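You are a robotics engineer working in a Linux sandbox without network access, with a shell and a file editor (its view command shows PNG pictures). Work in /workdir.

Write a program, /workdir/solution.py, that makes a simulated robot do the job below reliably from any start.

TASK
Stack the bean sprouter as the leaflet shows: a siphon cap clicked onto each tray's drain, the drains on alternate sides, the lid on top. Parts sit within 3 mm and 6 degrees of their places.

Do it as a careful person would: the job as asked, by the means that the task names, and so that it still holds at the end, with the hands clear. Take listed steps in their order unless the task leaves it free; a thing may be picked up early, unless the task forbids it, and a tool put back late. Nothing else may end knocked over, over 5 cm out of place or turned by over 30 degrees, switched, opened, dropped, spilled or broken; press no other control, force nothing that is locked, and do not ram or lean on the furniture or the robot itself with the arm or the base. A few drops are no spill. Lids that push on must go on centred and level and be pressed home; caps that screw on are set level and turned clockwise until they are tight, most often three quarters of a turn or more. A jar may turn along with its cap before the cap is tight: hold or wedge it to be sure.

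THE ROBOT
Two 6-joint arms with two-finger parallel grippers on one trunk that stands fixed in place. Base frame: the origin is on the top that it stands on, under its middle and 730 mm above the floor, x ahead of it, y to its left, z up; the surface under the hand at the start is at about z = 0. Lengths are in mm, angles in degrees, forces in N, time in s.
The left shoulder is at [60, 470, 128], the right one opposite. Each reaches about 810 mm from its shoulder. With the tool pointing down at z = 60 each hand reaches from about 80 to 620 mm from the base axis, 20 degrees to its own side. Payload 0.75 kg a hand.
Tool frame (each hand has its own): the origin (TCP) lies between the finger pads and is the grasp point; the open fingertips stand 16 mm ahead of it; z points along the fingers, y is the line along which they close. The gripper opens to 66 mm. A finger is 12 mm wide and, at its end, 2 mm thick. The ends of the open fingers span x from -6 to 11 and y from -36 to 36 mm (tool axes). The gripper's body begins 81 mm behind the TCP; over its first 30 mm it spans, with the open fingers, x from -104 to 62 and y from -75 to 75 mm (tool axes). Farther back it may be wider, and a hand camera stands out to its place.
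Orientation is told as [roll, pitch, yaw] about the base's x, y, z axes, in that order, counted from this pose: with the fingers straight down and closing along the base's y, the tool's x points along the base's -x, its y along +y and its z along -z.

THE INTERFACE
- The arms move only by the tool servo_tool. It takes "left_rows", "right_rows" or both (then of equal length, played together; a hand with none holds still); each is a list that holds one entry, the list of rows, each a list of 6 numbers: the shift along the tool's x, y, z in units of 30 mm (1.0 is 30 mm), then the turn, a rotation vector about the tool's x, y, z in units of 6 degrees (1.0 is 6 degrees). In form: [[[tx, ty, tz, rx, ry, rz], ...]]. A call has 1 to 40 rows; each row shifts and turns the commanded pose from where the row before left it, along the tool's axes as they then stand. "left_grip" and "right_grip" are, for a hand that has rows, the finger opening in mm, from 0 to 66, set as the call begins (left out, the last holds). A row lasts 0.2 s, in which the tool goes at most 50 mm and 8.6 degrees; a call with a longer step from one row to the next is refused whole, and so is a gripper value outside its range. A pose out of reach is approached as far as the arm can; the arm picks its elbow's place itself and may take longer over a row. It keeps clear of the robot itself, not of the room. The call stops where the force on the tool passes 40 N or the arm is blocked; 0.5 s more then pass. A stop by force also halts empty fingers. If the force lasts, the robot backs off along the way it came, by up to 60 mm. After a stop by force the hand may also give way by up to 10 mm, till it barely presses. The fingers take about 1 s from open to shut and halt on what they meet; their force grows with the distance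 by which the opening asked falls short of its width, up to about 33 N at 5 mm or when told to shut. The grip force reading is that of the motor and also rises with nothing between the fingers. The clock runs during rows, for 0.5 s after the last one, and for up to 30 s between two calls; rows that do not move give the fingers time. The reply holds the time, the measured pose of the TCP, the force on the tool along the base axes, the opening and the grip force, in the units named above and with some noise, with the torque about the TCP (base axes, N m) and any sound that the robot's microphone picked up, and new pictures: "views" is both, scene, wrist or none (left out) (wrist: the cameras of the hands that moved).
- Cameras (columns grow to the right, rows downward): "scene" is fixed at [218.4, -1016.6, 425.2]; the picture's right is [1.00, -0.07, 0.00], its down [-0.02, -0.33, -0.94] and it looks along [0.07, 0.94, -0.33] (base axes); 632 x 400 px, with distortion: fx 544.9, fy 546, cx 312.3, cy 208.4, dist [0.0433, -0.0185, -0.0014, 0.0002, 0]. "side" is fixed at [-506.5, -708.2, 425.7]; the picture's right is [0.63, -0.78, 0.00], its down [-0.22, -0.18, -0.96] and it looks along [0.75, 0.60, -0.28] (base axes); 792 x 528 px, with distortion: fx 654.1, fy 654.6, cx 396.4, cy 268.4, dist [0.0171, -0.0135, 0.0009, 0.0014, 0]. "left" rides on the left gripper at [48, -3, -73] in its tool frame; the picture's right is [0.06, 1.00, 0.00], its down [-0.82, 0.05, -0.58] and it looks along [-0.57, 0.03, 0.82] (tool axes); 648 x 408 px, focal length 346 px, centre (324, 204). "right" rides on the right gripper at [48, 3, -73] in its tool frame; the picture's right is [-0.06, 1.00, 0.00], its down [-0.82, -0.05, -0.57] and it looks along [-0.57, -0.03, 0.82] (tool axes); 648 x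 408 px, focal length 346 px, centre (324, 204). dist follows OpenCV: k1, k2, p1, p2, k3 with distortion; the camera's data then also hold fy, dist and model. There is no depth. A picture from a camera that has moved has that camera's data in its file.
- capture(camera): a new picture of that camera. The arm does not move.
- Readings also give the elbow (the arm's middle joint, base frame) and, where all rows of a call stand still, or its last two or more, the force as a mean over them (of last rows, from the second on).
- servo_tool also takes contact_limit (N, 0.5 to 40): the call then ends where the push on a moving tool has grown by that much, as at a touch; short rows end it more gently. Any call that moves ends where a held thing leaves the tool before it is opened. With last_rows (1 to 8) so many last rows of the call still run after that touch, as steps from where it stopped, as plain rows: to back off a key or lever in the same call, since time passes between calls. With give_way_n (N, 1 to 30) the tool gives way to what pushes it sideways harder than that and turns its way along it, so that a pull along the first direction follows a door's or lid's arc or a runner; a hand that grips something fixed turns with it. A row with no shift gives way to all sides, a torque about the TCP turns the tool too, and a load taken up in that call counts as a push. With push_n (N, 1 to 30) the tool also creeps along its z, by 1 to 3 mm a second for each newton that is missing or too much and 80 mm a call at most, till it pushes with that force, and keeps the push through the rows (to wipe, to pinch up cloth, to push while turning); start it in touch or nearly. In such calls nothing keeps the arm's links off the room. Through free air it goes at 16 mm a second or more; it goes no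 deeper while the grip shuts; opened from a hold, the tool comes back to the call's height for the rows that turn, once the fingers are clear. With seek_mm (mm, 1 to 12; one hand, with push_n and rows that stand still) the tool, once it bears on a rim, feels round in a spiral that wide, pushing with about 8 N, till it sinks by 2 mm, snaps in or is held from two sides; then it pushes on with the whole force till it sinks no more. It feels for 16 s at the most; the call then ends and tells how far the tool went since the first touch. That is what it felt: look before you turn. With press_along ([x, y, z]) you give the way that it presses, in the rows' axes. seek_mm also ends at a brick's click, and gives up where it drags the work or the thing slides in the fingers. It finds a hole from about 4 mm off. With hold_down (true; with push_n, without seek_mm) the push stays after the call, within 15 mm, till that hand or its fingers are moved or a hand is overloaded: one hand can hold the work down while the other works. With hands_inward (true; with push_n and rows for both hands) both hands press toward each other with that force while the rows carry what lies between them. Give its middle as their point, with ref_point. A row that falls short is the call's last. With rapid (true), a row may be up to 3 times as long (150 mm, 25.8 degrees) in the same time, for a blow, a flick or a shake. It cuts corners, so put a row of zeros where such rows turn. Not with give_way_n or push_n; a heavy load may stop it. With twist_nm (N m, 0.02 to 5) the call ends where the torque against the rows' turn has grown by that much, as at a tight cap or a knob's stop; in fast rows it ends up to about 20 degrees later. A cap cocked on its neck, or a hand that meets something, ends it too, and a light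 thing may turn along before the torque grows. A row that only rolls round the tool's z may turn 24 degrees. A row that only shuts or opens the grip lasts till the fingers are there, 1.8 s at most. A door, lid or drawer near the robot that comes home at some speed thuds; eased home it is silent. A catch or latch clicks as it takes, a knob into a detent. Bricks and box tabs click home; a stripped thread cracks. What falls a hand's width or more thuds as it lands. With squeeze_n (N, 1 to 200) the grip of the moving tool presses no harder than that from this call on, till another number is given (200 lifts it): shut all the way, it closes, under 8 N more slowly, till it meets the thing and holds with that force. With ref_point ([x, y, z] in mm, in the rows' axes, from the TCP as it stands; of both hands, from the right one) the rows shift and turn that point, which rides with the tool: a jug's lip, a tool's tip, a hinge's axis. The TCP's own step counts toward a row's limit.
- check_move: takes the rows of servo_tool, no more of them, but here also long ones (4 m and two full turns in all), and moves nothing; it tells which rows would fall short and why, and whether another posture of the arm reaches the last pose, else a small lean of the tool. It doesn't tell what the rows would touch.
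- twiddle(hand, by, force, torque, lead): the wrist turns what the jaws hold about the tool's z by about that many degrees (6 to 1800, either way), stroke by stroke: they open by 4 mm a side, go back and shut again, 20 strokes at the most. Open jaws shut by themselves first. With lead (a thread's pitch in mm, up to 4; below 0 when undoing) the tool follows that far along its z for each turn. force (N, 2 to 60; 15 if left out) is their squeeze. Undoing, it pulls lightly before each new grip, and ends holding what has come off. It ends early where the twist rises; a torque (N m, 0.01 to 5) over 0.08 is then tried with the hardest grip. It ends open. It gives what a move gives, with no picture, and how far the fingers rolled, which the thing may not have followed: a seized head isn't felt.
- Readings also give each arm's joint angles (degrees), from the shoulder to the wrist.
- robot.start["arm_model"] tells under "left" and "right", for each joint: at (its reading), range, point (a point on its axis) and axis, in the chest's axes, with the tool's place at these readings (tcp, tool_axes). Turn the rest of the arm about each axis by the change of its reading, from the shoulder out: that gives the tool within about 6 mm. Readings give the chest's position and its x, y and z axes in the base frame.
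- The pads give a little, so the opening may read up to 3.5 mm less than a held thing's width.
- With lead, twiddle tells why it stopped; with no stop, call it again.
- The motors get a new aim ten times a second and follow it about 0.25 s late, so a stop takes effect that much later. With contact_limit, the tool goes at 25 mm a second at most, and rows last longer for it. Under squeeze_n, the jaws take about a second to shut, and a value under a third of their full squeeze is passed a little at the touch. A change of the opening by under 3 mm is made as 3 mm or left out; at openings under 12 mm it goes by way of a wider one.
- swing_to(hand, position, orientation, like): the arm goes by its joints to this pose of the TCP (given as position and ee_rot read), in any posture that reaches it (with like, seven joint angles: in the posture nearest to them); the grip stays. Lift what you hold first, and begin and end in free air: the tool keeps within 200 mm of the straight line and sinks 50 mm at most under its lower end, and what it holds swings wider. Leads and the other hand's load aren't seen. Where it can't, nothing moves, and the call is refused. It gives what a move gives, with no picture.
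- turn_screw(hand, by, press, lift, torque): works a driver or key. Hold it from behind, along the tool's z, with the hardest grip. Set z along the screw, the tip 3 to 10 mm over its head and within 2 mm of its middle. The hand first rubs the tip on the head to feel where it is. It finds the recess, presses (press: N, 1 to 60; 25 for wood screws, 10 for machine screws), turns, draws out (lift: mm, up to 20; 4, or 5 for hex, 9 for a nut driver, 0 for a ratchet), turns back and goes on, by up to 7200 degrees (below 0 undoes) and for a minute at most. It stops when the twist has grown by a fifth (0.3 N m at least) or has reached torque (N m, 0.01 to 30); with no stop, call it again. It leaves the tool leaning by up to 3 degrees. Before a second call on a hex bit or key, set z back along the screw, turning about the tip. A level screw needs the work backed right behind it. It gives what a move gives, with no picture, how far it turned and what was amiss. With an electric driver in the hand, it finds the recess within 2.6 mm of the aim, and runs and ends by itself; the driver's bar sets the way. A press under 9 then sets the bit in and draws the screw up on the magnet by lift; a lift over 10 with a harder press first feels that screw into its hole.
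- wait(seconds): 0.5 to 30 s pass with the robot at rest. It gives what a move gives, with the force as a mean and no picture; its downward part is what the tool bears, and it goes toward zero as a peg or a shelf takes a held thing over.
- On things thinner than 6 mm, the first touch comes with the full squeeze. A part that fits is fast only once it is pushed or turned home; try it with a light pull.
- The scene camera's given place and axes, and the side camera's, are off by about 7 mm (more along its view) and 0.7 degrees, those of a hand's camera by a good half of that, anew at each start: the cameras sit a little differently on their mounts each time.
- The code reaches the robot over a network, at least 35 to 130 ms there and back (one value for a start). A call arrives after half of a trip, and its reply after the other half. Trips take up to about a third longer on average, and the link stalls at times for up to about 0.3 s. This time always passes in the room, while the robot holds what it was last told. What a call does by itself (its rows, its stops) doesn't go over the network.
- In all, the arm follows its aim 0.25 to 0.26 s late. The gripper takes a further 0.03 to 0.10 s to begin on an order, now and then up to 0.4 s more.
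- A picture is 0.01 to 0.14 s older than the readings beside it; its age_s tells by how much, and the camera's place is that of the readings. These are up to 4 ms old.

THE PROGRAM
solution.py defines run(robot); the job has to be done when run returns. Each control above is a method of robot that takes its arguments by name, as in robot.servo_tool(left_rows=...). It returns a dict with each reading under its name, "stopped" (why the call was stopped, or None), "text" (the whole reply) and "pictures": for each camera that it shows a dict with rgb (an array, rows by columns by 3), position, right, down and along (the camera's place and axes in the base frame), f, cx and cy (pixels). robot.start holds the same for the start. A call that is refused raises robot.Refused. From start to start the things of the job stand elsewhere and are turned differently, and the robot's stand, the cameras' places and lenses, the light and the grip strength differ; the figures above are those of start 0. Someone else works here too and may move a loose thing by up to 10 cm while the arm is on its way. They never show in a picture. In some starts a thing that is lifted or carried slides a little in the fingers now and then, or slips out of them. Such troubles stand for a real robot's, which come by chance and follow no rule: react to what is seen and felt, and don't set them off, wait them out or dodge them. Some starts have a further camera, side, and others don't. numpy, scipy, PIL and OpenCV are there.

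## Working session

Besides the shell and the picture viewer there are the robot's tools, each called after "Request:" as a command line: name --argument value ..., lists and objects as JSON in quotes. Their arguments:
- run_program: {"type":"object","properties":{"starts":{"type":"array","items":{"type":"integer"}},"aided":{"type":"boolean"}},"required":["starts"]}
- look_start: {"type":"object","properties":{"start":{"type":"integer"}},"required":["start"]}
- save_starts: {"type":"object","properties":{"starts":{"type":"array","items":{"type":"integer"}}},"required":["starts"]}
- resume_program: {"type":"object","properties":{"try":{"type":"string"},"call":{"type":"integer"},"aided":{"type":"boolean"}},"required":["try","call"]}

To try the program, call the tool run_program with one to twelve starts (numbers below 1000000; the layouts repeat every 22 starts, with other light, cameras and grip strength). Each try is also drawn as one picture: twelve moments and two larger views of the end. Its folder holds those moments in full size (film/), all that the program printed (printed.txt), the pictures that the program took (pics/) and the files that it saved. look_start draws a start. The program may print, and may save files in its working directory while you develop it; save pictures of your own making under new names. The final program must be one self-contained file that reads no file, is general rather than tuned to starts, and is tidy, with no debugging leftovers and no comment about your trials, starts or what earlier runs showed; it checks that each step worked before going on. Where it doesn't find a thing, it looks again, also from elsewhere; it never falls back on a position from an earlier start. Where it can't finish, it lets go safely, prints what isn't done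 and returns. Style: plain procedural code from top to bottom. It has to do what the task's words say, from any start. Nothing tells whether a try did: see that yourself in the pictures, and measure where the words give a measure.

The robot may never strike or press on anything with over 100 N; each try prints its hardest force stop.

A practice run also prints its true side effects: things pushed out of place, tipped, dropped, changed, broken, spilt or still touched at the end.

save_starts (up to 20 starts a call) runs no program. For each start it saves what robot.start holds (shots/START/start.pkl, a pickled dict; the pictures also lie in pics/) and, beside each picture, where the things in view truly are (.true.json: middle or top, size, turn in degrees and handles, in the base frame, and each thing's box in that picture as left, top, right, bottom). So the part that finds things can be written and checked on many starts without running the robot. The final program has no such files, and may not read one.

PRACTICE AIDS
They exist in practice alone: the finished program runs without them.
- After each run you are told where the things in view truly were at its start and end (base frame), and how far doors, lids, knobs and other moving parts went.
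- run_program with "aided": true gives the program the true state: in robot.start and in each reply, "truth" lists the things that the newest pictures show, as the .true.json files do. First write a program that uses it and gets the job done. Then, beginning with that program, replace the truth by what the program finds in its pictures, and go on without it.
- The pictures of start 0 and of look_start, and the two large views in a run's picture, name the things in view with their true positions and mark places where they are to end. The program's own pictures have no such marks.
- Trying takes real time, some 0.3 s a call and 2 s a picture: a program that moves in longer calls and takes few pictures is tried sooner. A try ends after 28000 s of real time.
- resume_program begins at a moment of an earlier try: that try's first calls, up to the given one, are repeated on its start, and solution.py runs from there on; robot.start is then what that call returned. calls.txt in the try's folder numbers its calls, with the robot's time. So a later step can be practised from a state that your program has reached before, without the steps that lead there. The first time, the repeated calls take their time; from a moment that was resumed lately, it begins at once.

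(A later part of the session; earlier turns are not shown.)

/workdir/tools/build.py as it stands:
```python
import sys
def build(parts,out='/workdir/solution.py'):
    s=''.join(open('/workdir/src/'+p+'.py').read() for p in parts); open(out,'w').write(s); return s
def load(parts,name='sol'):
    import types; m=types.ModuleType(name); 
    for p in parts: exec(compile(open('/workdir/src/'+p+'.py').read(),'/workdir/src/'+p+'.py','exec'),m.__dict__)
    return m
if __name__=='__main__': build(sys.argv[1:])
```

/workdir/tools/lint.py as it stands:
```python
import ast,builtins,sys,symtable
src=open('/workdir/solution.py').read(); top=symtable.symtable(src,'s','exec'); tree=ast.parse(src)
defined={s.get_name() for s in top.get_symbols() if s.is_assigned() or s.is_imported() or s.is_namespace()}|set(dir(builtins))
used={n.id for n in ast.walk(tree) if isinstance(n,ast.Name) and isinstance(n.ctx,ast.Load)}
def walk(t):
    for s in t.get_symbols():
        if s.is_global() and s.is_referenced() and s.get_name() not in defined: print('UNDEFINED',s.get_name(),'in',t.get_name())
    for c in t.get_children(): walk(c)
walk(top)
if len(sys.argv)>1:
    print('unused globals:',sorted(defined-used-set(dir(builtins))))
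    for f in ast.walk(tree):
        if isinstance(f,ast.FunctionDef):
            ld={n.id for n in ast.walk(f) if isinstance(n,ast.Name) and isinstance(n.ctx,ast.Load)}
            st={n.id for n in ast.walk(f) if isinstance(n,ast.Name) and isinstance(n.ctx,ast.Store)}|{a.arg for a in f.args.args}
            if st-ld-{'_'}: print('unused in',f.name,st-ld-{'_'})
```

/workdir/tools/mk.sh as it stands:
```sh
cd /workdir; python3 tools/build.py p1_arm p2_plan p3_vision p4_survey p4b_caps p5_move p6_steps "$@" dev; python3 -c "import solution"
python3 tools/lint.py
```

View /workdir/tmp/m.png

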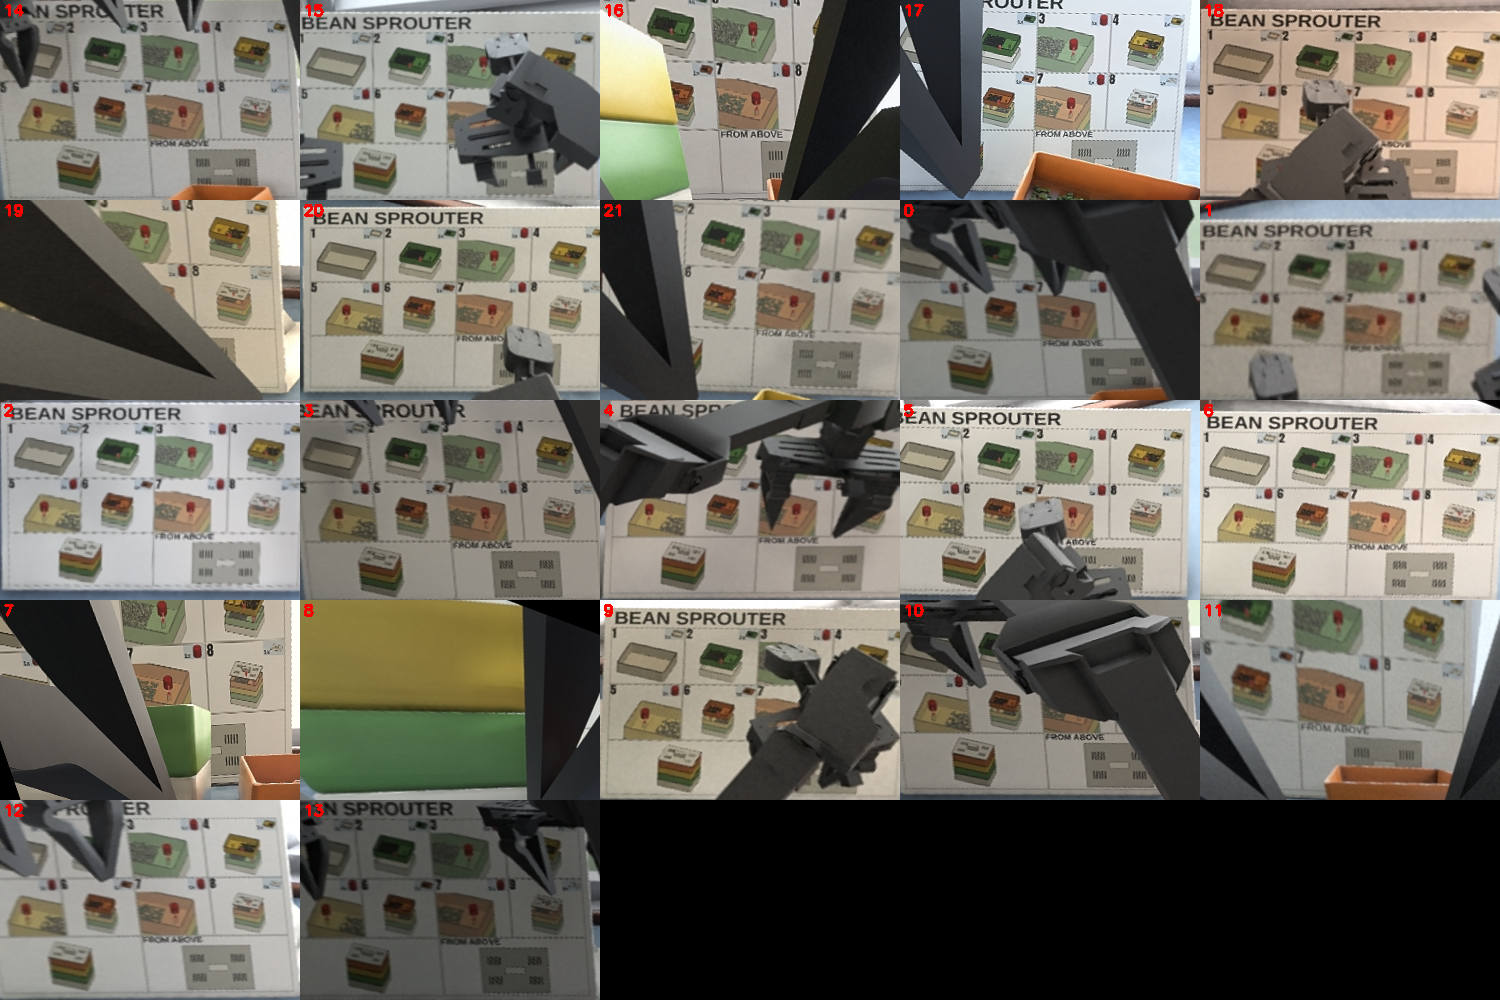

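```bash
cd /workdir; python3 tools/final.py; python3 tools/lint.py x | tail -5; diff solution.py tmp/final_043.py
```

```text
2047 lines; longest 120
unused globals: ['_']
unused in run {'robot'}
1550c1550
< def let_go(hand, width):
---
> def let_go(hand, width, height=40):
1554c1554
<     slide(hand, raised(tool(hand), 35))
---
>     slide(hand, raised(tool(hand), height))
1563c1563
<     let_go(hand, min(arm[hand]['width'], opening(hand) + 18))
---
>     let_go(hand, min(arm[hand]['width'], opening(hand) + 18), 35)
```

Request:
run_program --starts '[170,171,172,173,174,175,176,177,178,179,180,181]'

```text
start 170: the program ran to its end; ended at 925 s after 429 calls; force stops 0; side effects: none; picture: runs/044_start170/film.png
truly, at the start (base frame, mm): sprouter drip dish middle [213.0, 13.0, 23.0], turned -175.0 degrees; green sprouting tray middle [240.0, 199.0, 23.0], turned 35.0 degrees; yellow sprouting tray middle [259.0, 445.0, 23.0], turned 162.0 degrees; orange sprouting tray middle [291.0, -153.0, 23.0], turned 17.0 degrees; vented sprouter lid middle [267.0, -409.0, 15.0], turned 107.0 degrees; siphon cap middle [174.0, -279.0, 9.0], turned 32.0 degrees; siphon cap middle [338.0, 50.0, 9.0], turned -114.0 degrees; siphon cap middle [387.0, -239.0, 9.0], turned 90.0 degrees; peg rack middle [306.0, -269.0, 9.0], turned -89.0 degrees; leaflet middle [546.0, 42.0, 133.0], turned -74.0 degrees
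truly, at the end (base frame, mm): sprouter drip dish middle [212.0, 13.0, 23.0], turned -174.0 degrees; green sprouting tray middle [212.0, 12.0, 62.0], turned 5.0 degrees; yellow sprouting tray middle [212.0, 11.0, 102.0], turned -175.0 degrees; orange sprouting tray middle [212.0, 12.0, 142.0], turned 5.0 degrees; vented sprouter lid middle [212.0, 13.0, 174.0], turned -175.0 degrees; siphon cap middle [168.0, 7.0, 100.0], turned 143.0 degrees; siphon cap middle [257.0, 16.0, 60.0], turned 108.0 degrees; siphon cap middle [257.0, 16.0, 140.0], turned 151.0 degrees; red plug middle [245.0, -670.0, 8.0], turned -90.0 degrees; peg rack middle [305.0, -269.0, 9.0], turned -89.0 degrees; red plug middle [245.0, -750.0, 8.0], turned -90.0 degrees; red lead middle [124.0, -710.0, 3.0]
The sprouter is stacked.

start 171: the program ran to its end; ended at 1227 s after 552 calls; force stops 0; side effects: none; picture: runs/044_start171/film.png
truly, at the start (base frame, mm): sprouter drip dish middle [265.0, 11.0, 23.0], turned -110.0 degrees; green sprouting tray middle [68.0, 167.0, 23.0], turned -156.0 degrees; yellow sprouting tray middle [308.0, 383.0, 23.0], turned -54.0 degrees; orange sprouting tray middle [291.0, -157.0, 23.0], turned 2.0 degrees; vented sprouter lid middle [380.0, -427.0, 15.0], turned -59.0 degrees; siphon cap middle [244.0, -247.0, 9.0], turned 90.0 degrees; siphon cap middle [162.0, -271.0, 9.0], turned 97.0 degrees; siphon cap middle [412.0, -223.0, 9.0], turned -170.0 degrees; leaflet middle [539.0, 36.0, 133.0], turned -87.0 degrees; peg rack middle [274.0, -294.0, 9.0], turned -86.0 degrees
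truly, at the end (base frame, mm): sprouter drip dish middle [267.0, 10.0, 23.0], turned -109.0 degrees; green sprouting tray middle [266.0, 9.0, 62.0], turned -109.0 degrees; yellow sprouting tray middle [266.0, 9.0, 102.0], turned 70.0 degrees; orange sprouting tray middle [267.0, 8.0, 142.0], turned -109.0 degrees; vented sprouter lid middle [266.0, 9.0, 174.0], turned 71.0 degrees; siphon cap middle [252.0, -34.0, 140.0], turned -83.0 degrees; siphon cap middle [281.0, 52.0, 100.0], turned 30.0 degrees; siphon cap middle [251.0, -33.0, 60.0], turned 69.0 degrees; peg rack middle [274.0, -294.0, 9.0], turned -86.0 degrees; red plug middle [245.0, -670.0, 8.0], turned -90.0 degrees; red plug middle [245.0, -750.0, 8.0], turned -90.0 degrees; red lead middle [124.0, -710.0, 3.0]
Trying again: the orange is not seen in the hand.
Trying again: orange is not where it was.
Trying again: the lid is not seen in the hand.
Trying again: the lid is not seen in the hand.
The sprouter is stacked.

start 172: the program ran to its end; ended at 978 s after 458 calls; force stops 0; side effects: none; picture: runs/044_start172/film.png
truly, at the start (base frame, mm): sprouter drip dish middle [271.0, 28.0, 23.0], turned 3.0 degrees; green sprouting tray middle [162.0, 196.0, 23.0], turned 155.0 degrees; yellow sprouting tray middle [277.0, 404.0, 23.0], turned -169.0 degrees; orange sprouting tray middle [305.0, -146.0, 23.0], turned -175.0 degrees; vented sprouter lid middle [335.0, -436.0, 15.0], turned -95.0 degrees; siphon cap middle [89.0, -258.0, 9.0], turned -10.0 degrees; siphon cap middle [211.0, -327.0, 9.0], turned -64.0 degrees; siphon cap middle [149.0, -77.0, 9.0], turned -13.0 degrees; leaflet middle [553.0, 12.0, 133.0], turned -92.0 degrees; peg rack middle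 [208.0, -281.0, 9.0], turned -81.0 degrees
truly, at the end (base frame, mm): sprouter drip dish middle [270.0, 28.0, 23.0], turned 3.0 degrees; green sprouting tray middle [270.0, 28.0, 62.0], turned -176.0 degrees; yellow sprouting tray middle [270.0, 28.0, 102.0], turned 4.0 degrees; orange sprouting tray middle [270.0, 29.0, 142.0], turned -177.0 degrees; vented sprouter lid middle [271.0, 28.0, 174.0], turned 3.0 degrees; siphon cap middle [315.0, 31.0, 100.0], turned 39.0 degrees; siphon cap middle [225.0, 26.0, 140.0], turned 13.0 degrees; siphon cap middle [226.0, 26.0, 60.0], turned 60.0 degrees; peg rack middle [208.0, -281.0, 9.0], turned -81.0 degrees; red plug middle [245.0, -670.0, 8.0], turned -90.0 degrees; red lead middle [124.0, -710.0, 3.0]
The sprouter is stacked.

start 173: the program ran to its end; ended at 1062 s after 461 calls; force stops 0; side effects: none; picture: runs/044_start173/film.png
truly, at the start (base frame, mm): sprouter drip dish middle [287.0, 12.0, 23.0], turned 172.0 degrees; green sprouting tray middle [160.0, 155.0, 23.0], turned -3.0 degrees; yellow sprouting tray middle [273.0, 377.0, 23.0], turned -136.0 degrees; orange sprouting tray middle [229.0, -142.0, 23.0], turned -5.0 degrees; vented sprouter lid middle [311.0, -378.0, 15.0], turned 174.0 degrees; siphon cap middle [364.0, -83.0, 9.0], turned 14.0 degrees; siphon cap middle [417.0, -254.0, 9.0], turned 30.0 degrees; siphon cap middle [252.0, -209.0, 9.0], turned -101.0 degrees; leaflet middle [519.0, 57.0, 133.0], turned -88.0 degrees; peg rack middle [252.0, -268.0, 9.0], turned -82.0 degrees
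truly, at the end (base frame, mm): sprouter drip dish middle [286.0, 11.0, 23.0], turned 173.0 degrees; green sprouting tray middle [286.0, 12.0, 62.0], turned 173.0 degrees; yellow sprouting tray middle [286.0, 12.0, 102.0], turned -7.0 degrees; orange sprouting tray middle [285.0, 11.0, 142.0], turned 173.0 degrees; vented sprouter lid middle [285.0, 10.0, 174.0], turned 173.0 degrees; siphon cap middle [331.0, 6.0, 100.0], turned 61.0 degrees; siphon cap middle [241.0, 17.0, 60.0], turned 93.0 degrees; siphon cap middle [241.0, 17.0, 140.0], turned 49.0 degrees; red plug middle [245.0, -670.0, 8.0], turned -90.0 degrees; peg rack middle [252.0, -268.0, 9.0], turned -82.0 degrees; red plug middle [245.0, -750.0, 8.0], turned -90.0 degrees; red lead middle [124.0, -710.0, 3.0]
Trying again: cap1 is not where it was.
Trying again: the right arm was stopped: stopped in row 6 (right hand): the held thing left the tool; the commanded pose is now the measured one.
The sprouter is stacked.

start 174: the program ran to its end; ended at 910 s after 440 calls; force stops 0; side effects: none; picture: runs/044_start174/film.png
truly, at the start (base frame, mm): sprouter drip dish middle [180.0, -5.0, 23.0], turned 176.0 degrees; green sprouting tray middle [197.0, 257.0, 23.0], turned -173.0 degrees; yellow sprouting tray middle [384.0, 436.0, 23.0], turned -68.0 degrees; orange sprouting tray middle [278.0, -145.0, 23.0], turned -6.0 degrees; vented sprouter lid middle [260.0, -451.0, 15.0], turned -97.0 degrees; siphon cap middle [424.0, -228.0, 9.0], turned 131.0 degrees; siphon cap middle [398.0, -309.0, 9.0], turned 179.0 degrees; siphon cap middle [316.0, -316.0, 9.0], turned -27.0 degrees; leaflet middle [529.0, 91.0, 133.0], turned -74.0 degrees; peg rack middle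 [278.0, -278.0, 9.0], turned -90.0 degrees
truly, at the end (base frame, mm): sprouter drip dish middle [180.0, -5.0, 23.0], turned 176.0 degrees; green sprouting tray middle [180.0, -5.0, 62.0], turned -4.0 degrees; yellow sprouting tray middle [181.0, -5.0, 102.0], turned 176.0 degrees; orange sprouting tray middle [180.0, -5.0, 142.0], turned -4.0 degrees; vented sprouter lid middle [181.0, -4.0, 174.0], turned -4.0 degrees; siphon cap middle [225.0, -8.0, 60.0], turned -107.0 degrees; siphon cap middle [136.0, -1.0, 100.0], turned -32.0 degrees; siphon cap middle [225.0, -8.0, 140.0], turned 114.0 degrees; red plug middle [245.0, -670.0, 8.0], turned -90.0 degrees; peg rack middle [278.0, -278.0, 9.0], turned -90.0 degrees; red plug middle [245.0, -750.0, 8.0], turned -90.0 degrees; red lead middle [124.0, -710.0, 3.0]
The sprouter is stacked.

start 175: the program ran to its end; ended at 943 s after 430 calls; force stops 0; side effects: none; picture: runs/044_start175/film.png
truly, at the start (base frame, mm): sprouter drip dish middle [172.0, 25.0, 23.0], turned -121.0 degrees; green sprouting tray middle [288.0, 254.0, 23.0], turned 19.0 degrees; yellow sprouting tray middle [352.0, 439.0, 23.0], turned 144.0 degrees; orange sprouting tray middle [256.0, -153.0, 23.0], turned 170.0 degrees; vented sprouter lid middle [256.0, -456.0, 15.0], turned 69.0 degrees; siphon cap middle [424.0, -268.0, 9.0], turned -164.0 degrees; siphon cap middle [158.0, -296.0, 9.0], turned -103.0 degrees; siphon cap middle [131.0, -219.0, 9.0], turned -25.0 degrees; leaflet middle [551.0, 12.0, 133.0], turned -94.0 degrees; peg rack middle [278.0, -278.0, 9.0], turned -90.0 degrees
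truly, at the end (base frame, mm): sprouter drip dish middle [174.0, 24.0, 23.0], turned -122.0 degrees; green sprouting tray middle [175.0, 25.0, 62.0], turned -122.0 degrees; yellow sprouting tray middle [175.0, 26.0, 102.0], turned 58.0 degrees; orange sprouting tray middle [175.0, 25.0, 142.0], turned -122.0 degrees; vented sprouter lid middle [174.0, 25.0, 174.0], turned -122.0 degrees; siphon cap middle [151.0, -13.0, 60.0], turned 43.0 degrees; siphon cap middle [199.0, 64.0, 100.0], turned 34.0 degrees; siphon cap middle [151.0, -13.0, 140.0], turned 62.0 degrees; peg rack middle [278.0, -278.0, 9.0], turned -90.0 degrees; red plug middle [245.0, -670.0, 8.0], turned -90.0 degrees; red plug middle [245.0, -750.0, 8.0], turned -90.0 degrees; red lead middle [124.0, -710.0, 3.0]
The sprouter is stacked.

start 176: the program ran to its end; ended at 1146 s after 519 calls; force stops 0; side effects: none; picture: runs/044_start176/film.png
truly, at the start (base frame, mm): sprouter drip dish middle [234.0, 12.0, 23.0], turned -96.0 degrees; green sprouting tray middle [270.0, 222.0, 23.0], turned 108.0 degrees; yellow sprouting tray middle [277.0, 425.0, 23.0], turned 146.0 degrees; orange sprouting tray middle [323.0, -176.0, 23.0], turned 4.0 degrees; vented sprouter lid middle [461.0, -394.0, 15.0], turned -126.0 degrees; siphon cap middle [161.0, -363.0, 9.0], turned 109.0 degrees; siphon cap middle [156.0, -197.0, 9.0], turned -35.0 degrees; siphon cap middle [143.0, -295.0, 9.0], turned 27.0 degrees; leaflet middle [525.0, -16.0, 133.0], turned -92.0 degrees; peg rack middle [278.0, -278.0, 9.0], turned -90.0 degrees
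truly, at the end (base frame, mm): sprouter drip dish middle [239.0, 12.0, 23.0], turned -94.0 degrees; green sprouting tray middle [239.0, 11.0, 62.0], turned -94.0 degrees; yellow sprouting tray middle [238.0, 11.0, 102.0], turned 86.0 degrees; orange sprouting tray middle [238.0, 11.0, 142.0], turned -94.0 degrees; vented sprouter lid middle [239.0, 12.0, 174.0], turned -94.0 degrees; siphon cap middle [235.0, -34.0, 140.0], turned -130.0 degrees; siphon cap middle [235.0, -34.0, 60.0], turned -170.0 degrees; siphon cap middle [241.0, 56.0, 100.0], turned -18.0 degrees; peg rack middle [278.0, -278.0, 9.0], turned -90.0 degrees; red plug middle [245.0, -670.0, 8.0], turned -90.0 degrees; red lead middle [124.0, -710.0, 3.0]; red plug middle [245.0, -750.0, 8.0], turned -90.0 degrees
Trying again: the green does not go into its seat.
The sprouter is stacked.

start 177: the program ran to its end; ended at 896 s after 428 calls; force stops 0; side effects: none; picture: runs/044_start177/film.png
truly, at the start (base frame, mm): sprouter drip dish middle [221.0, 3.0, 23.0], turned 165.0 degrees; green sprouting tray middle [277.0, 182.0, 23.0], turned -30.0 degrees; yellow sprouting tray middle [364.0, 403.0, 23.0], turned -31.0 degrees; orange sprouting tray middle [153.0, -151.0, 23.0], turned 179.0 degrees; vented sprouter lid middle [361.0, -450.0, 15.0], turned -161.0 degrees; siphon cap middle [299.0, -280.0, 14.0], turned 22.0 degrees; siphon cap middle [367.0, -52.0, 9.0], turned 53.0 degrees; siphon cap middle [167.0, -356.0, 9.0], turned -7.0 degrees; leaflet middle [539.0, -33.0, 133.0], turned -101.0 degrees; peg rack middle [219.0, -291.0, 9.0], turned -83.0 degrees
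truly, at the end (base frame, mm): sprouter drip dish middle [222.0, 2.0, 23.0], turned 165.0 degrees; green sprouting tray middle [223.0, 2.0, 62.0], turned 165.0 degrees; yellow sprouting tray middle [223.0, 3.0, 102.0], turned -15.0 degrees; orange sprouting tray middle [223.0, 2.0, 142.0], turned 165.0 degrees; vented sprouter lid middle [223.0, 2.0, 174.0], turned -15.0 degrees; siphon cap middle [180.0, 13.0, 140.0], turned -123.0 degrees; siphon cap middle [180.0, 14.0, 60.0], turned 48.0 degrees; siphon cap middle [266.0, -9.0, 100.0], turned -68.0 degrees; peg rack middle [219.0, -291.0, 9.0], turned -83.0 degrees; red plug middle [245.0, -670.0, 8.0], turned -90.0 degrees; red plug middle [245.0, -750.0, 8.0], turned -90.0 degrees; red lead middle [124.0, -710.0, 3.0]
The sprouter is stacked.

start 178: the program ran to its end; ended at 1088 s after 492 calls; force stops 0; side effects: none; picture: runs/044_start178/film.png
truly, at the start (base frame, mm): sprouter drip dish middle [245.0, -49.0, 23.0], turned -138.0 degrees; green sprouting tray middle [179.0, 131.0, 23.0], turned 1.0 degrees; yellow sprouting tray middle [420.0, 280.0, 23.0], turned 45.0 degrees; orange sprouting tray middle [298.0, -230.0, 23.0], turned 178.0 degrees; vented sprouter lid middle [337.0, -488.0, 15.0], turned 143.0 degrees; siphon cap middle [202.0, -416.0, 9.0], turned -39.0 degrees; siphon cap middle [190.0, -315.0, 9.0], turned 170.0 degrees; siphon cap middle [237.0, -374.0, 9.0], turned 178.0 degrees; peg rack middle [278.0, -328.0, 9.0], turned -90.0 degrees; leaflet middle [540.0, -81.0, 133.0], turned -87.0 degrees
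truly, at the end (base frame, mm): sprouter drip dish middle [245.0, -48.0, 23.0], turned -138.0 degrees; green sprouting tray middle [245.0, -48.0, 62.0], turned -137.0 degrees; yellow sprouting tray middle [245.0, -49.0, 102.0], turned 43.0 degrees; orange sprouting tray middle [245.0, -48.0, 142.0], turned -137.0 degrees; vented sprouter lid middle [246.0, -49.0, 174.0], turned -137.0 degrees; siphon cap middle [212.0, -79.0, 140.0], turned 120.0 degrees; siphon cap middle [278.0, -18.0, 100.0], turned -100.0 degrees; siphon cap middle [212.0, -79.0, 60.0], turned 80.0 degrees; peg rack middle [278.0, -328.0, 9.0], turned -90.0 degrees; red plug middle [245.0, -720.0, 8.0], turned -90.0 degrees; red lead middle [124.0, -760.0, 3.0]; red plug middle [245.0, -800.0, 8.0], turned -90.0 degrees
Trying again: green is not where it was.
Trying again: the right arm was stopped: stopped in row 4 (right hand): the held thing left the tool; the commanded pose is now the measured one.
The sprouter is stacked.

start 179: the program ran to its end; ended at 941 s after 454 calls; force stops 0; side effects: none; picture: runs/044_start179/film.png
truly, at the start (base frame, mm): sprouter drip dish middle [296.0, 5.0, 23.0], turned -71.0 degrees; green sprouting tray middle [296.0, 185.0, 23.0], turned -5.0 degrees; yellow sprouting tray middle [294.0, 372.0, 23.0], turned -156.0 degrees; orange sprouting tray middle [239.0, -182.0, 23.0], turned 1.0 degrees; vented sprouter lid middle [364.0, -416.0, 15.0], turned 157.0 degrees; siphon cap middle [186.0, -297.0, 9.0], turned -163.0 degrees; siphon cap middle [382.0, -168.0, 9.0], turned -153.0 degrees; siphon cap middle [190.0, -375.0, 9.0], turned 62.0 degrees; peg rack middle [278.0, -278.0, 9.0], turned -90.0 degrees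; leaflet middle [543.0, -4.0, 133.0], turned -94.0 degrees
truly, at the end (base frame, mm): sprouter drip dish middle [299.0, 6.0, 23.0], turned -71.0 degrees; green sprouting tray middle [298.0, 5.0, 62.0], turned -71.0 degrees; yellow sprouting tray middle [298.0, 6.0, 102.0], turned 109.0 degrees; orange sprouting tray middle [298.0, 5.0, 142.0], turned -71.0 degrees; vented sprouter lid middle [299.0, 6.0, 174.0], turned -71.0 degrees; siphon cap middle [283.0, 48.0, 100.0], turned 38.0 degrees; siphon cap middle [312.0, -38.0, 60.0], turned 16.0 degrees; siphon cap middle [313.0, -37.0, 140.0], turned 64.0 degrees; peg rack middle [278.0, -278.0, 9.0], turned -90.0 degrees; red plug middle [245.0, -670.0, 8.0], turned -90.0 degrees; red plug middle [245.0, -750.0, 8.0], turned -90.0 degrees; red lead middle [124.0, -710.0, 3.0]
The sprouter is stacked.

start 180: the program ran to its end; ended at 1000 s after 458 calls; force stops 0; side effects: none; picture: runs/044_start180/film.png
truly, at the start (base frame, mm): sprouter drip dish middle [250.0, 29.0, 23.0], turned -26.0 degrees; green sprouting tray middle [194.0, 204.0, 23.0], turned 7.0 degrees; yellow sprouting tray middle [267.0, 413.0, 23.0], turned 31.0 degrees; orange sprouting tray middle [231.0, -148.0, 23.0], turned 88.0 degrees; vented sprouter lid middle [382.0, -410.0, 15.0], turned 125.0 degrees; siphon cap middle [332.0, -126.0, 9.0], turned 145.0 degrees; siphon cap middle [148.0, -150.0, 9.0], turned -126.0 degrees; siphon cap middle [135.0, -87.0, 9.0], turned 15.0 degrees; leaflet middle [533.0, 106.0, 133.0], turned -79.0 degrees; peg rack middle [278.0, -278.0, 9.0], turned -90.0 degrees
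truly, at the end (base frame, mm): sprouter drip dish middle [252.0, 29.0, 23.0], turned -26.0 degrees; green sprouting tray middle [252.0, 29.0, 62.0], turned -26.0 degrees; yellow sprouting tray middle [253.0, 30.0, 102.0], turned 153.0 degrees; orange sprouting tray middle [252.0, 29.0, 142.0], turned -27.0 degrees; vented sprouter lid middle [251.0, 29.0, 174.0], turned 154.0 degrees; siphon cap middle [213.0, 50.0, 100.0], turned -68.0 degrees; siphon cap middle [292.0, 9.0, 140.0], turned 171.0 degrees; siphon cap middle [292.0, 9.0, 60.0], turned -132.0 degrees; red plug middle [245.0, -670.0, 8.0], turned -90.0 degrees; peg rack middle [278.0, -278.0, 9.0], turned -90.0 degrees; red plug middle [245.0, -750.0, 8.0], turned -90.0 degrees; red lead middle [124.0, -710.0, 3.0]
Trying again: the right arm was stopped: a pose was out of reach.
The sprouter is stacked.

start 181: the program ran to its end; ended at 927 s after 445 calls; force stops 0; side effects: none; picture: runs/044_start181/film.png
truly, at the start (base frame, mm): sprouter drip dish middle [230.0, -20.0, 23.0], turned -95.0 degrees; green sprouting tray middle [211.0, 204.0, 23.0], turned 178.0 degrees; yellow sprouting tray middle [293.0, 388.0, 23.0], turned 157.0 degrees; orange sprouting tray middle [175.0, -225.0, 23.0], turned 174.0 degrees; vented sprouter lid middle [269.0, -434.0, 15.0], turned -174.0 degrees; siphon cap middle [401.0, -344.0, 9.0], turned -38.0 degrees; siphon cap middle [247.0, -526.0, 9.0], turned 110.0 degrees; siphon cap middle [178.0, -336.0, 9.0], turned -23.0 degrees; peg rack middle [314.0, -334.0, 9.0], turned -90.0 degrees
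truly, at the end (base frame, mm): sprouter drip dish middle [229.0, -21.0, 23.0], turned -94.0 degrees; green sprouting tray middle [230.0, -20.0, 62.0], turned -94.0 degrees; yellow sprouting tray middle [230.0, -21.0, 102.0], turned 86.0 degrees; orange sprouting tray middle [230.0, -21.0, 142.0], turned -94.0 degrees; vented sprouter lid middle [230.0, -21.0, 174.0], turned -94.0 degrees; siphon cap middle [227.0, -65.0, 140.0], turned -58.0 degrees; siphon cap middle [226.0, -65.0, 60.0], turned -12.0 degrees; siphon cap middle [233.0, 24.0, 100.0], turned 1.0 degrees; peg rack middle [313.0, -333.0, 9.0], turned -90.0 degrees; red plug middle [245.0, -720.0, 8.0], turned -90.0 degrees; red lead middle [124.0, -760.0, 3.0]; red plug middle [245.0, -800.0, 8.0], turned -90.0 degrees
Trying again: the right arm was stopped: stopped in row 7 (right hand): the held thing left the tool; the commanded pose is now the measured one.
The sprouter is stacked.
```

```bash
cd /workdir; cat tools/calls.py | head -30; sed -n 1,6p runs/044_start171/calls.txt | cut -c1-300; grep -n -i "reach\|stopped" runs/044_start180/calls.txt | cut -c1-400 | head; cat runs/044_start171/printed.txt; cat tools/show.py | head -30
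```

```text
import sys,glob,pickle; sys.path.insert(0,'/workdir/tools')
from data import *
S=load(['p1_arm']); L=pickle.load(open(glob.glob('/workdir/runs/%s/log.pkl'%sys.argv[1])[0],'rb')); np.set_printoptions(precision=0)
names=sys.argv[4:]
for k in range(int(sys.argv[2]),min(int(sys.argv[3]),len(L))):
    e=L[k]; r=e['r']; t=' '.join('%s%s y%d t%d'%(n,np.array(x['centre']),x['yaw'],x['tilt']) for n in names for x in r.get('truth',[]) if n in x['name'])
    if e['name']=='capture': print(k,'cap',e['args']['camera'],e['tag'],t); continue
    h='left' if 'left_rows' in e['args'] else 'right'; q=np.delete(r[h+'_joint angles'],2)
    print(k,h[0],len(e['args'][h+'_rows'][0]),np.array(r[h+'_position']),q,'cmd',S.solve(h,e['cmd'][h]),'g%.1f'%r[h+'_grip_width'],np.array(r[h+'_contact_force']),t,(r['stopped'] or '')[:60])
1 5.6 s servo_tool
2 8.9 s servo_tool
3 11.5 s servo_tool
4 11.6 s capture
5 15.7 s servo_tool
6 15.7 s capture
Trying again: the orange is not seen in the hand.
Trying again: orange is not where it was.
Trying again: the lid is not seen in the hand.
Trying again: the lid is not seen in the hand.
The sprouter is stacked.
import sys,glob,pickle; sys.path.insert(0,'/workdir/tools')
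from data import *
# show.py cols width run:k run:k ...
out=[]; cols,w=int(sys.argv[1]),int(sys.argv[2]); C={}
for a in sys.argv[3:]:
    run,ks=a.split(':')
    if run not in C: C[run]=pickle.load(open(glob.glob('/workdir/runs/%s/log.pkl'%run)[0],'rb'))
    for k in ks.split(','):
        im=list(C[run][int(k)]['r']['pictures'].values())[0]['rgb'][...,::-1].copy(); im=cv2.resize(im,(w,w*408//648),interpolation=cv2.INTER_AREA if w<648 else cv2.INTER_CUBIC); cv2.putText(im,run+':'+k,(5,16),0,.5,(255,255,255),2); cv2.putText(im,run+':'+k,(5,16),0,.5,(0,0,0),1); out.append(im)
while len(out)%cols: out.append(out[0]*0)
cv2.imwrite('/workdir/tmp/a.png',np.vstack([np.hstack(out[i:i+cols]) for i in range(0,len(out),cols)]))
```

View /workdir/runs/044_start171/film.png

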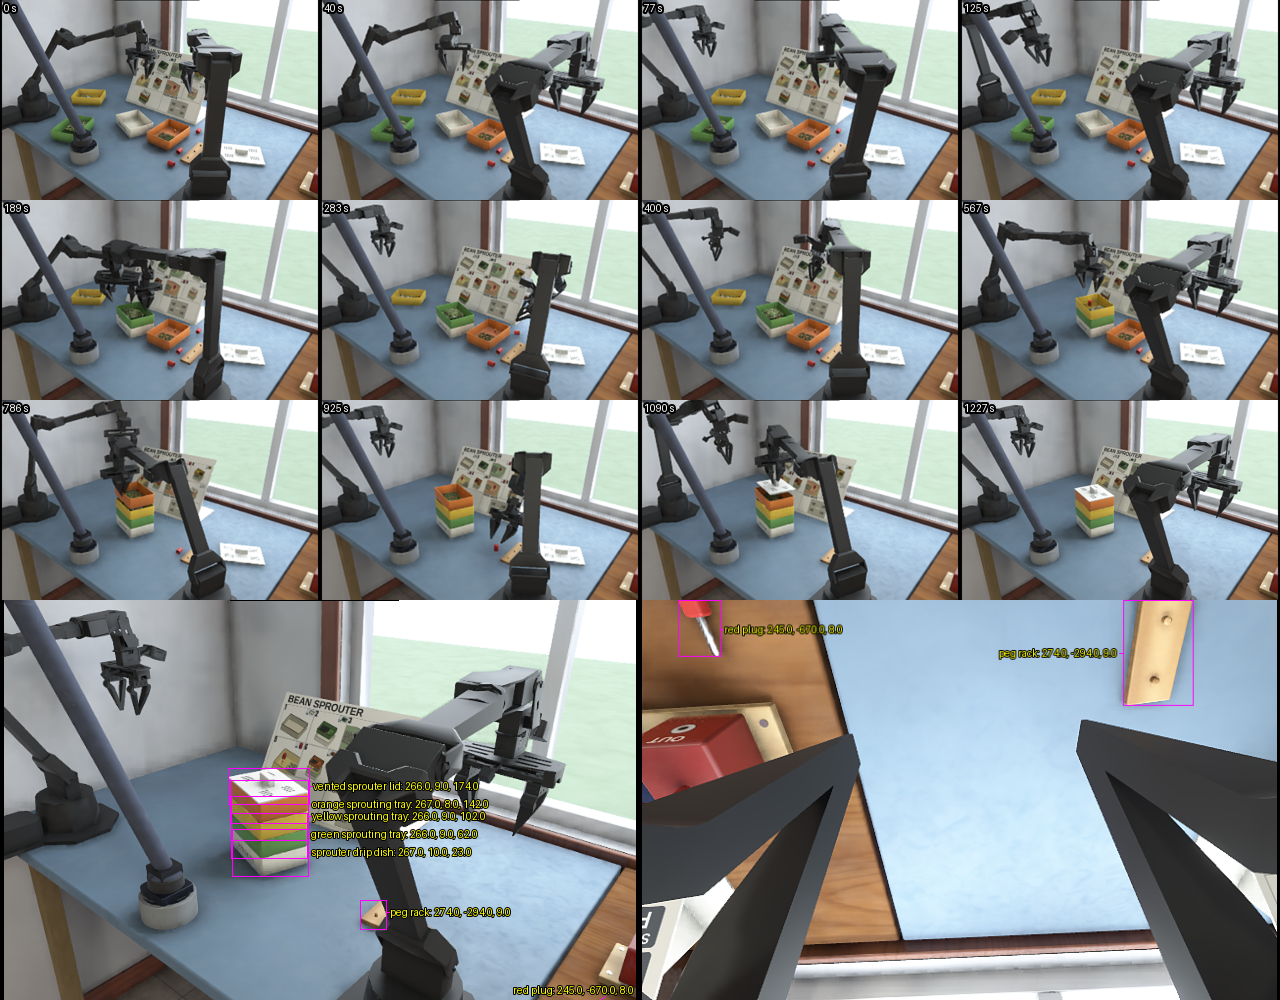

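```bash
cd /workdir; cp solution.py tmp/final_044.py; sh tools/mk.sh; ls -la solution.py
```

```text
-rw-r--r-- 1 agent agent 98372 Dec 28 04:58 solution.py
```

Request:
run_program --starts '[171,176,180]' --aided true

```text
start 171: the program ran to its end; ended at 1237 s after 557 calls; force stops 0; side effects: none; picture: runs/045_start171/film.png
truly, at the start (base frame, mm): sprouter drip dish middle [265.0, 11.0, 23.0], turned -110.0 degrees; green sprouting tray middle [68.0, 167.0, 23.0], turned -156.0 degrees; yellow sprouting tray middle [308.0, 383.0, 23.0], turned -54.0 degrees; orange sprouting tray middle [291.0, -157.0, 23.0], turned 2.0 degrees; vented sprouter lid middle [380.0, -427.0, 15.0], turned -59.0 degrees; siphon cap middle [244.0, -247.0, 9.0], turned 90.0 degrees; siphon cap middle [162.0, -271.0, 9.0], turned 97.0 degrees; siphon cap middle [412.0, -223.0, 9.0], turned -170.0 degrees; leaflet middle [539.0, 36.0, 133.0], turned -87.0 degrees; peg rack middle [274.0, -294.0, 9.0], turned -86.0 degrees
truly, at the end (base frame, mm): sprouter drip dish middle [267.0, 8.0, 23.0], turned -109.0 degrees; green sprouting tray middle [267.0, 9.0, 62.0], turned -108.0 degrees; yellow sprouting tray middle [267.0, 8.0, 102.0], turned 72.0 degrees; orange sprouting tray middle [266.0, 8.0, 142.0], turned -108.0 degrees; vented sprouter lid middle [267.0, 8.0, 174.0], turned -108.0 degrees; siphon cap middle [281.0, 51.0, 100.0], turned -129.0 degrees; siphon cap middle [253.0, -34.0, 60.0], turned -142.0 degrees; siphon cap middle [252.0, -35.0, 140.0], turned 45.0 degrees; peg rack middle [274.0, -294.0, 9.0], turned -86.0 degrees; red plug middle [245.0, -670.0, 8.0], turned -90.0 degrees; red plug middle [245.0, -750.0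, 8.0], turned -90.0 degrees; red lead middle [124.0, -710.0, 3.0]
94 Trying again: cap2 is not where it was.
334 Trying again: the orange is not seen in the hand.
458 Trying again: the lid is not seen in the hand.
485 Trying again: the lid is not seen in the hand.
557 The sprouter is stacked.

start 176: the program ran to its end; ended at 907 s after 438 calls; force stops 0; side effects: none; picture: runs/045_start176/film.png
truly, at the start (base frame, mm): sprouter drip dish middle [234.0, 12.0, 23.0], turned -96.0 degrees; green sprouting tray middle [270.0, 222.0, 23.0], turned 108.0 degrees; yellow sprouting tray middle [277.0, 425.0, 23.0], turned 146.0 degrees; orange sprouting tray middle [323.0, -176.0, 23.0], turned 4.0 degrees; vented sprouter lid middle [461.0, -394.0, 15.0], turned -126.0 degrees; siphon cap middle [161.0, -363.0, 9.0], turned 109.0 degrees; siphon cap middle [156.0, -197.0, 9.0], turned -35.0 degrees; siphon cap middle [143.0, -295.0, 9.0], turned 27.0 degrees; leaflet middle [525.0, -16.0, 133.0], turned -92.0 degrees; peg rack middle [278.0, -278.0, 9.0], turned -90.0 degrees
truly, at the end (base frame, mm): sprouter drip dish middle [234.0, 12.0, 23.0], turned -95.0 degrees; green sprouting tray middle [234.0, 11.0, 62.0], turned -96.0 degrees; yellow sprouting tray middle [235.0, 11.0, 102.0], turned 84.0 degrees; orange sprouting tray middle [234.0, 11.0, 142.0], turned -96.0 degrees; vented sprouter lid middle [235.0, 11.0, 174.0], turned -96.0 degrees; siphon cap middle [230.0, -33.0, 140.0], turned 53.0 degrees; siphon cap middle [230.0, -33.0, 60.0], turned -168.0 degrees; siphon cap middle [239.0, 56.0, 100.0], turned 54.0 degrees; red plug middle [245.0, -670.0, 8.0], turned -90.0 degrees; peg rack middle [278.0,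 -278.0, 9.0], turned -90.0 degrees; red plug middle [245.0, -750.0, 8.0], turned -90.0 degrees; red lead middle [124.0, -710.0, 3.0]
120 Trying again: orange has moved.
438 The sprouter is stacked.

start 180: the program ran to its end; ended at 987 s after 486 calls; force stops 0; side effects: none; picture: runs/045_start180/film.png
truly, at the start (base frame, mm): sprouter drip dish middle [250.0, 29.0, 23.0], turned -26.0 degrees; green sprouting tray middle [194.0, 204.0, 23.0], turned 7.0 degrees; yellow sprouting tray middle [267.0, 413.0, 23.0], turned 31.0 degrees; orange sprouting tray middle [231.0, -148.0, 23.0], turned 88.0 degrees; vented sprouter lid middle [382.0, -410.0, 15.0], turned 125.0 degrees; siphon cap middle [332.0, -126.0, 9.0], turned 145.0 degrees; siphon cap middle [148.0, -150.0, 9.0], turned -126.0 degrees; siphon cap middle [135.0, -87.0, 9.0], turned 15.0 degrees; leaflet middle [533.0, 106.0, 133.0], turned -79.0 degrees; peg rack middle [278.0, -278.0, 9.0], turned -90.0 degrees
truly, at the end (base frame, mm): sprouter drip dish middle [250.0, 29.0, 23.0], turned -26.0 degrees; green sprouting tray middle [251.0, 30.0, 62.0], turned -26.0 degrees; yellow sprouting tray middle [252.0, 30.0, 102.0], turned 154.0 degrees; orange sprouting tray middle [250.0, 30.0, 142.0], turned -26.0 degrees; vented sprouter lid middle [251.0, 31.0, 174.0], turned 154.0 degrees; siphon cap middle [211.0, 50.0, 100.0], turned 137.0 degrees; siphon cap middle [291.0, 10.0, 140.0], turned 169.0 degrees; siphon cap middle [291.0, 10.0, 60.0], turned -21.0 degrees; peg rack middle [278.0, -278.0, 9.0], turned -90.0 degrees; red plug middle [245.0, -670.0, 8.0], turned -90.0 degrees; red plug middle [245.0, -750.0, 8.0], turned -90.0 degrees; red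 lead middle [124.0, -710.0, 3.0]
486 The sprouter is stacked.
```

```bash
cd /workdir; cp tmp/final_044.py solution.py; for s in 171 176 180; do echo == $s; grep -n -B7 "Trying\|RETRY\|retry" runs/045_start$s/notes.txt | cut -c1-220 | head -60; done
```

```text
== 171
12-74 part [-0.4 3.7 5.5 0.8 -0.3 0.6] 0.65 'gap 6.6'
13-78 part [ 2.4 0.6 3.8 0.4 -1.5 -0.5] 0.87 'gap 6.2'
14-83 part [ 0.2 2. 1.9 0.3 -1.4 0.7] 0.9 'gap 4.0'
15-86 part [-1.5 2.3 -0.4 0.4 0.1 0.8] 0.97 'gap 1.7'
16-86 == click a cap into the green tray
17-91 inspect cap2 [ 161.4 -274.6 8.9] [-2.7 0.5 -1.3 0.3 -1.1 -0. ] vote 1.04 1.0
18-94 above cap [0. 0. 0.] axis 0 []
19:94 >> Trying again: cap2 is not where it was.
--
87-317 == stack the orange tray
88-321 look orange [ 0.6 0.2 0.1 -0.6 -0.4 -0.1] 0.96 0.96 1.9
89-321 plan right 22 [ 0. -53.5 35. ] 0 3
90-324 above [-1. 1.8 0.8 0.4 0.3 0.3] 1.0 0.34
91-330 grip orange 2.3 [-1. 0.5 0.7]
92-332 ref [ 2.1 -0.9 0.8 -0.1 0.1 -0.2] 0.8 0.8
93-334 part [ 2.1 -3.7 25.4 -0.3 -1.6 -0.3] 0.4 'gap 27.8'
94:334 >> Trying again: the orange is not seen in the hand.
--
125-440 == put the lid on
126-444 look lid [ 0.7 1.1 -0.2 0.9 0.2 -0.1] 1.0 0.92 0.5
127-444 plan right 21 [ 0. 0. 23.] 10 16
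128-447 above [ 0.9 -1.8 -1.3 -0.5 -0.2 0.3] 1.0 0.32
129-454 grip lid 15.2 [ 1.5 -0.4 0.4]
130-456 ref [-1.2 2. -1.6 0. 0.1 -0.2] 0.76 0.76
131-458 part None
132:458 >> Trying again: the lid is not seen in the hand.
133-472 look lid [-0.1 2.1 -0.5 0.1 0.1 -0.4] 1.0 1.0 -0.2
134-472 plan right 22 [ 0. 0. 23.] 10 16
135-475 above [ 1.8 -1.7 -1.3 -0.8 -0.2 0.3] 0.99 0.33
136-481 grip lid 15.2 [-1.1 0.2 0. ]
137-483 ref [ 0. -0. -1.7 0.1 0.1 0.6] 0.75 0.75
138-485 part None
139:485 >> Trying again: the lid is not seen in the hand.
== 176
15-82 above cap [-1.7 -1. 0.2] axis 1 'vote 0.00' 0.88
16-88 grip cap0 17.0 [-0.4 -1. 1.1]
17-92 in hand 0 [ 0.9 -0.9 0.4 -0.2 -1.9 0. ] 1.0 0.51
18-101 above cap [ 0.3 0.7 -2.7] axis 2 'vote 1.50' 0.96
19-108 grip cap0 16.7 [-0.2 1.4 -0.5]
20-112 in hand 0 [ 0.1 -1.4 -2.4 0.9 -1.7 -0.1] 0.69 0.34
21-120 above cap [ 0.7 1.2 -1. ] axis 0 'vote 1.15' 0.98
22:120 >> Trying again: orange has moved.
== 180
```

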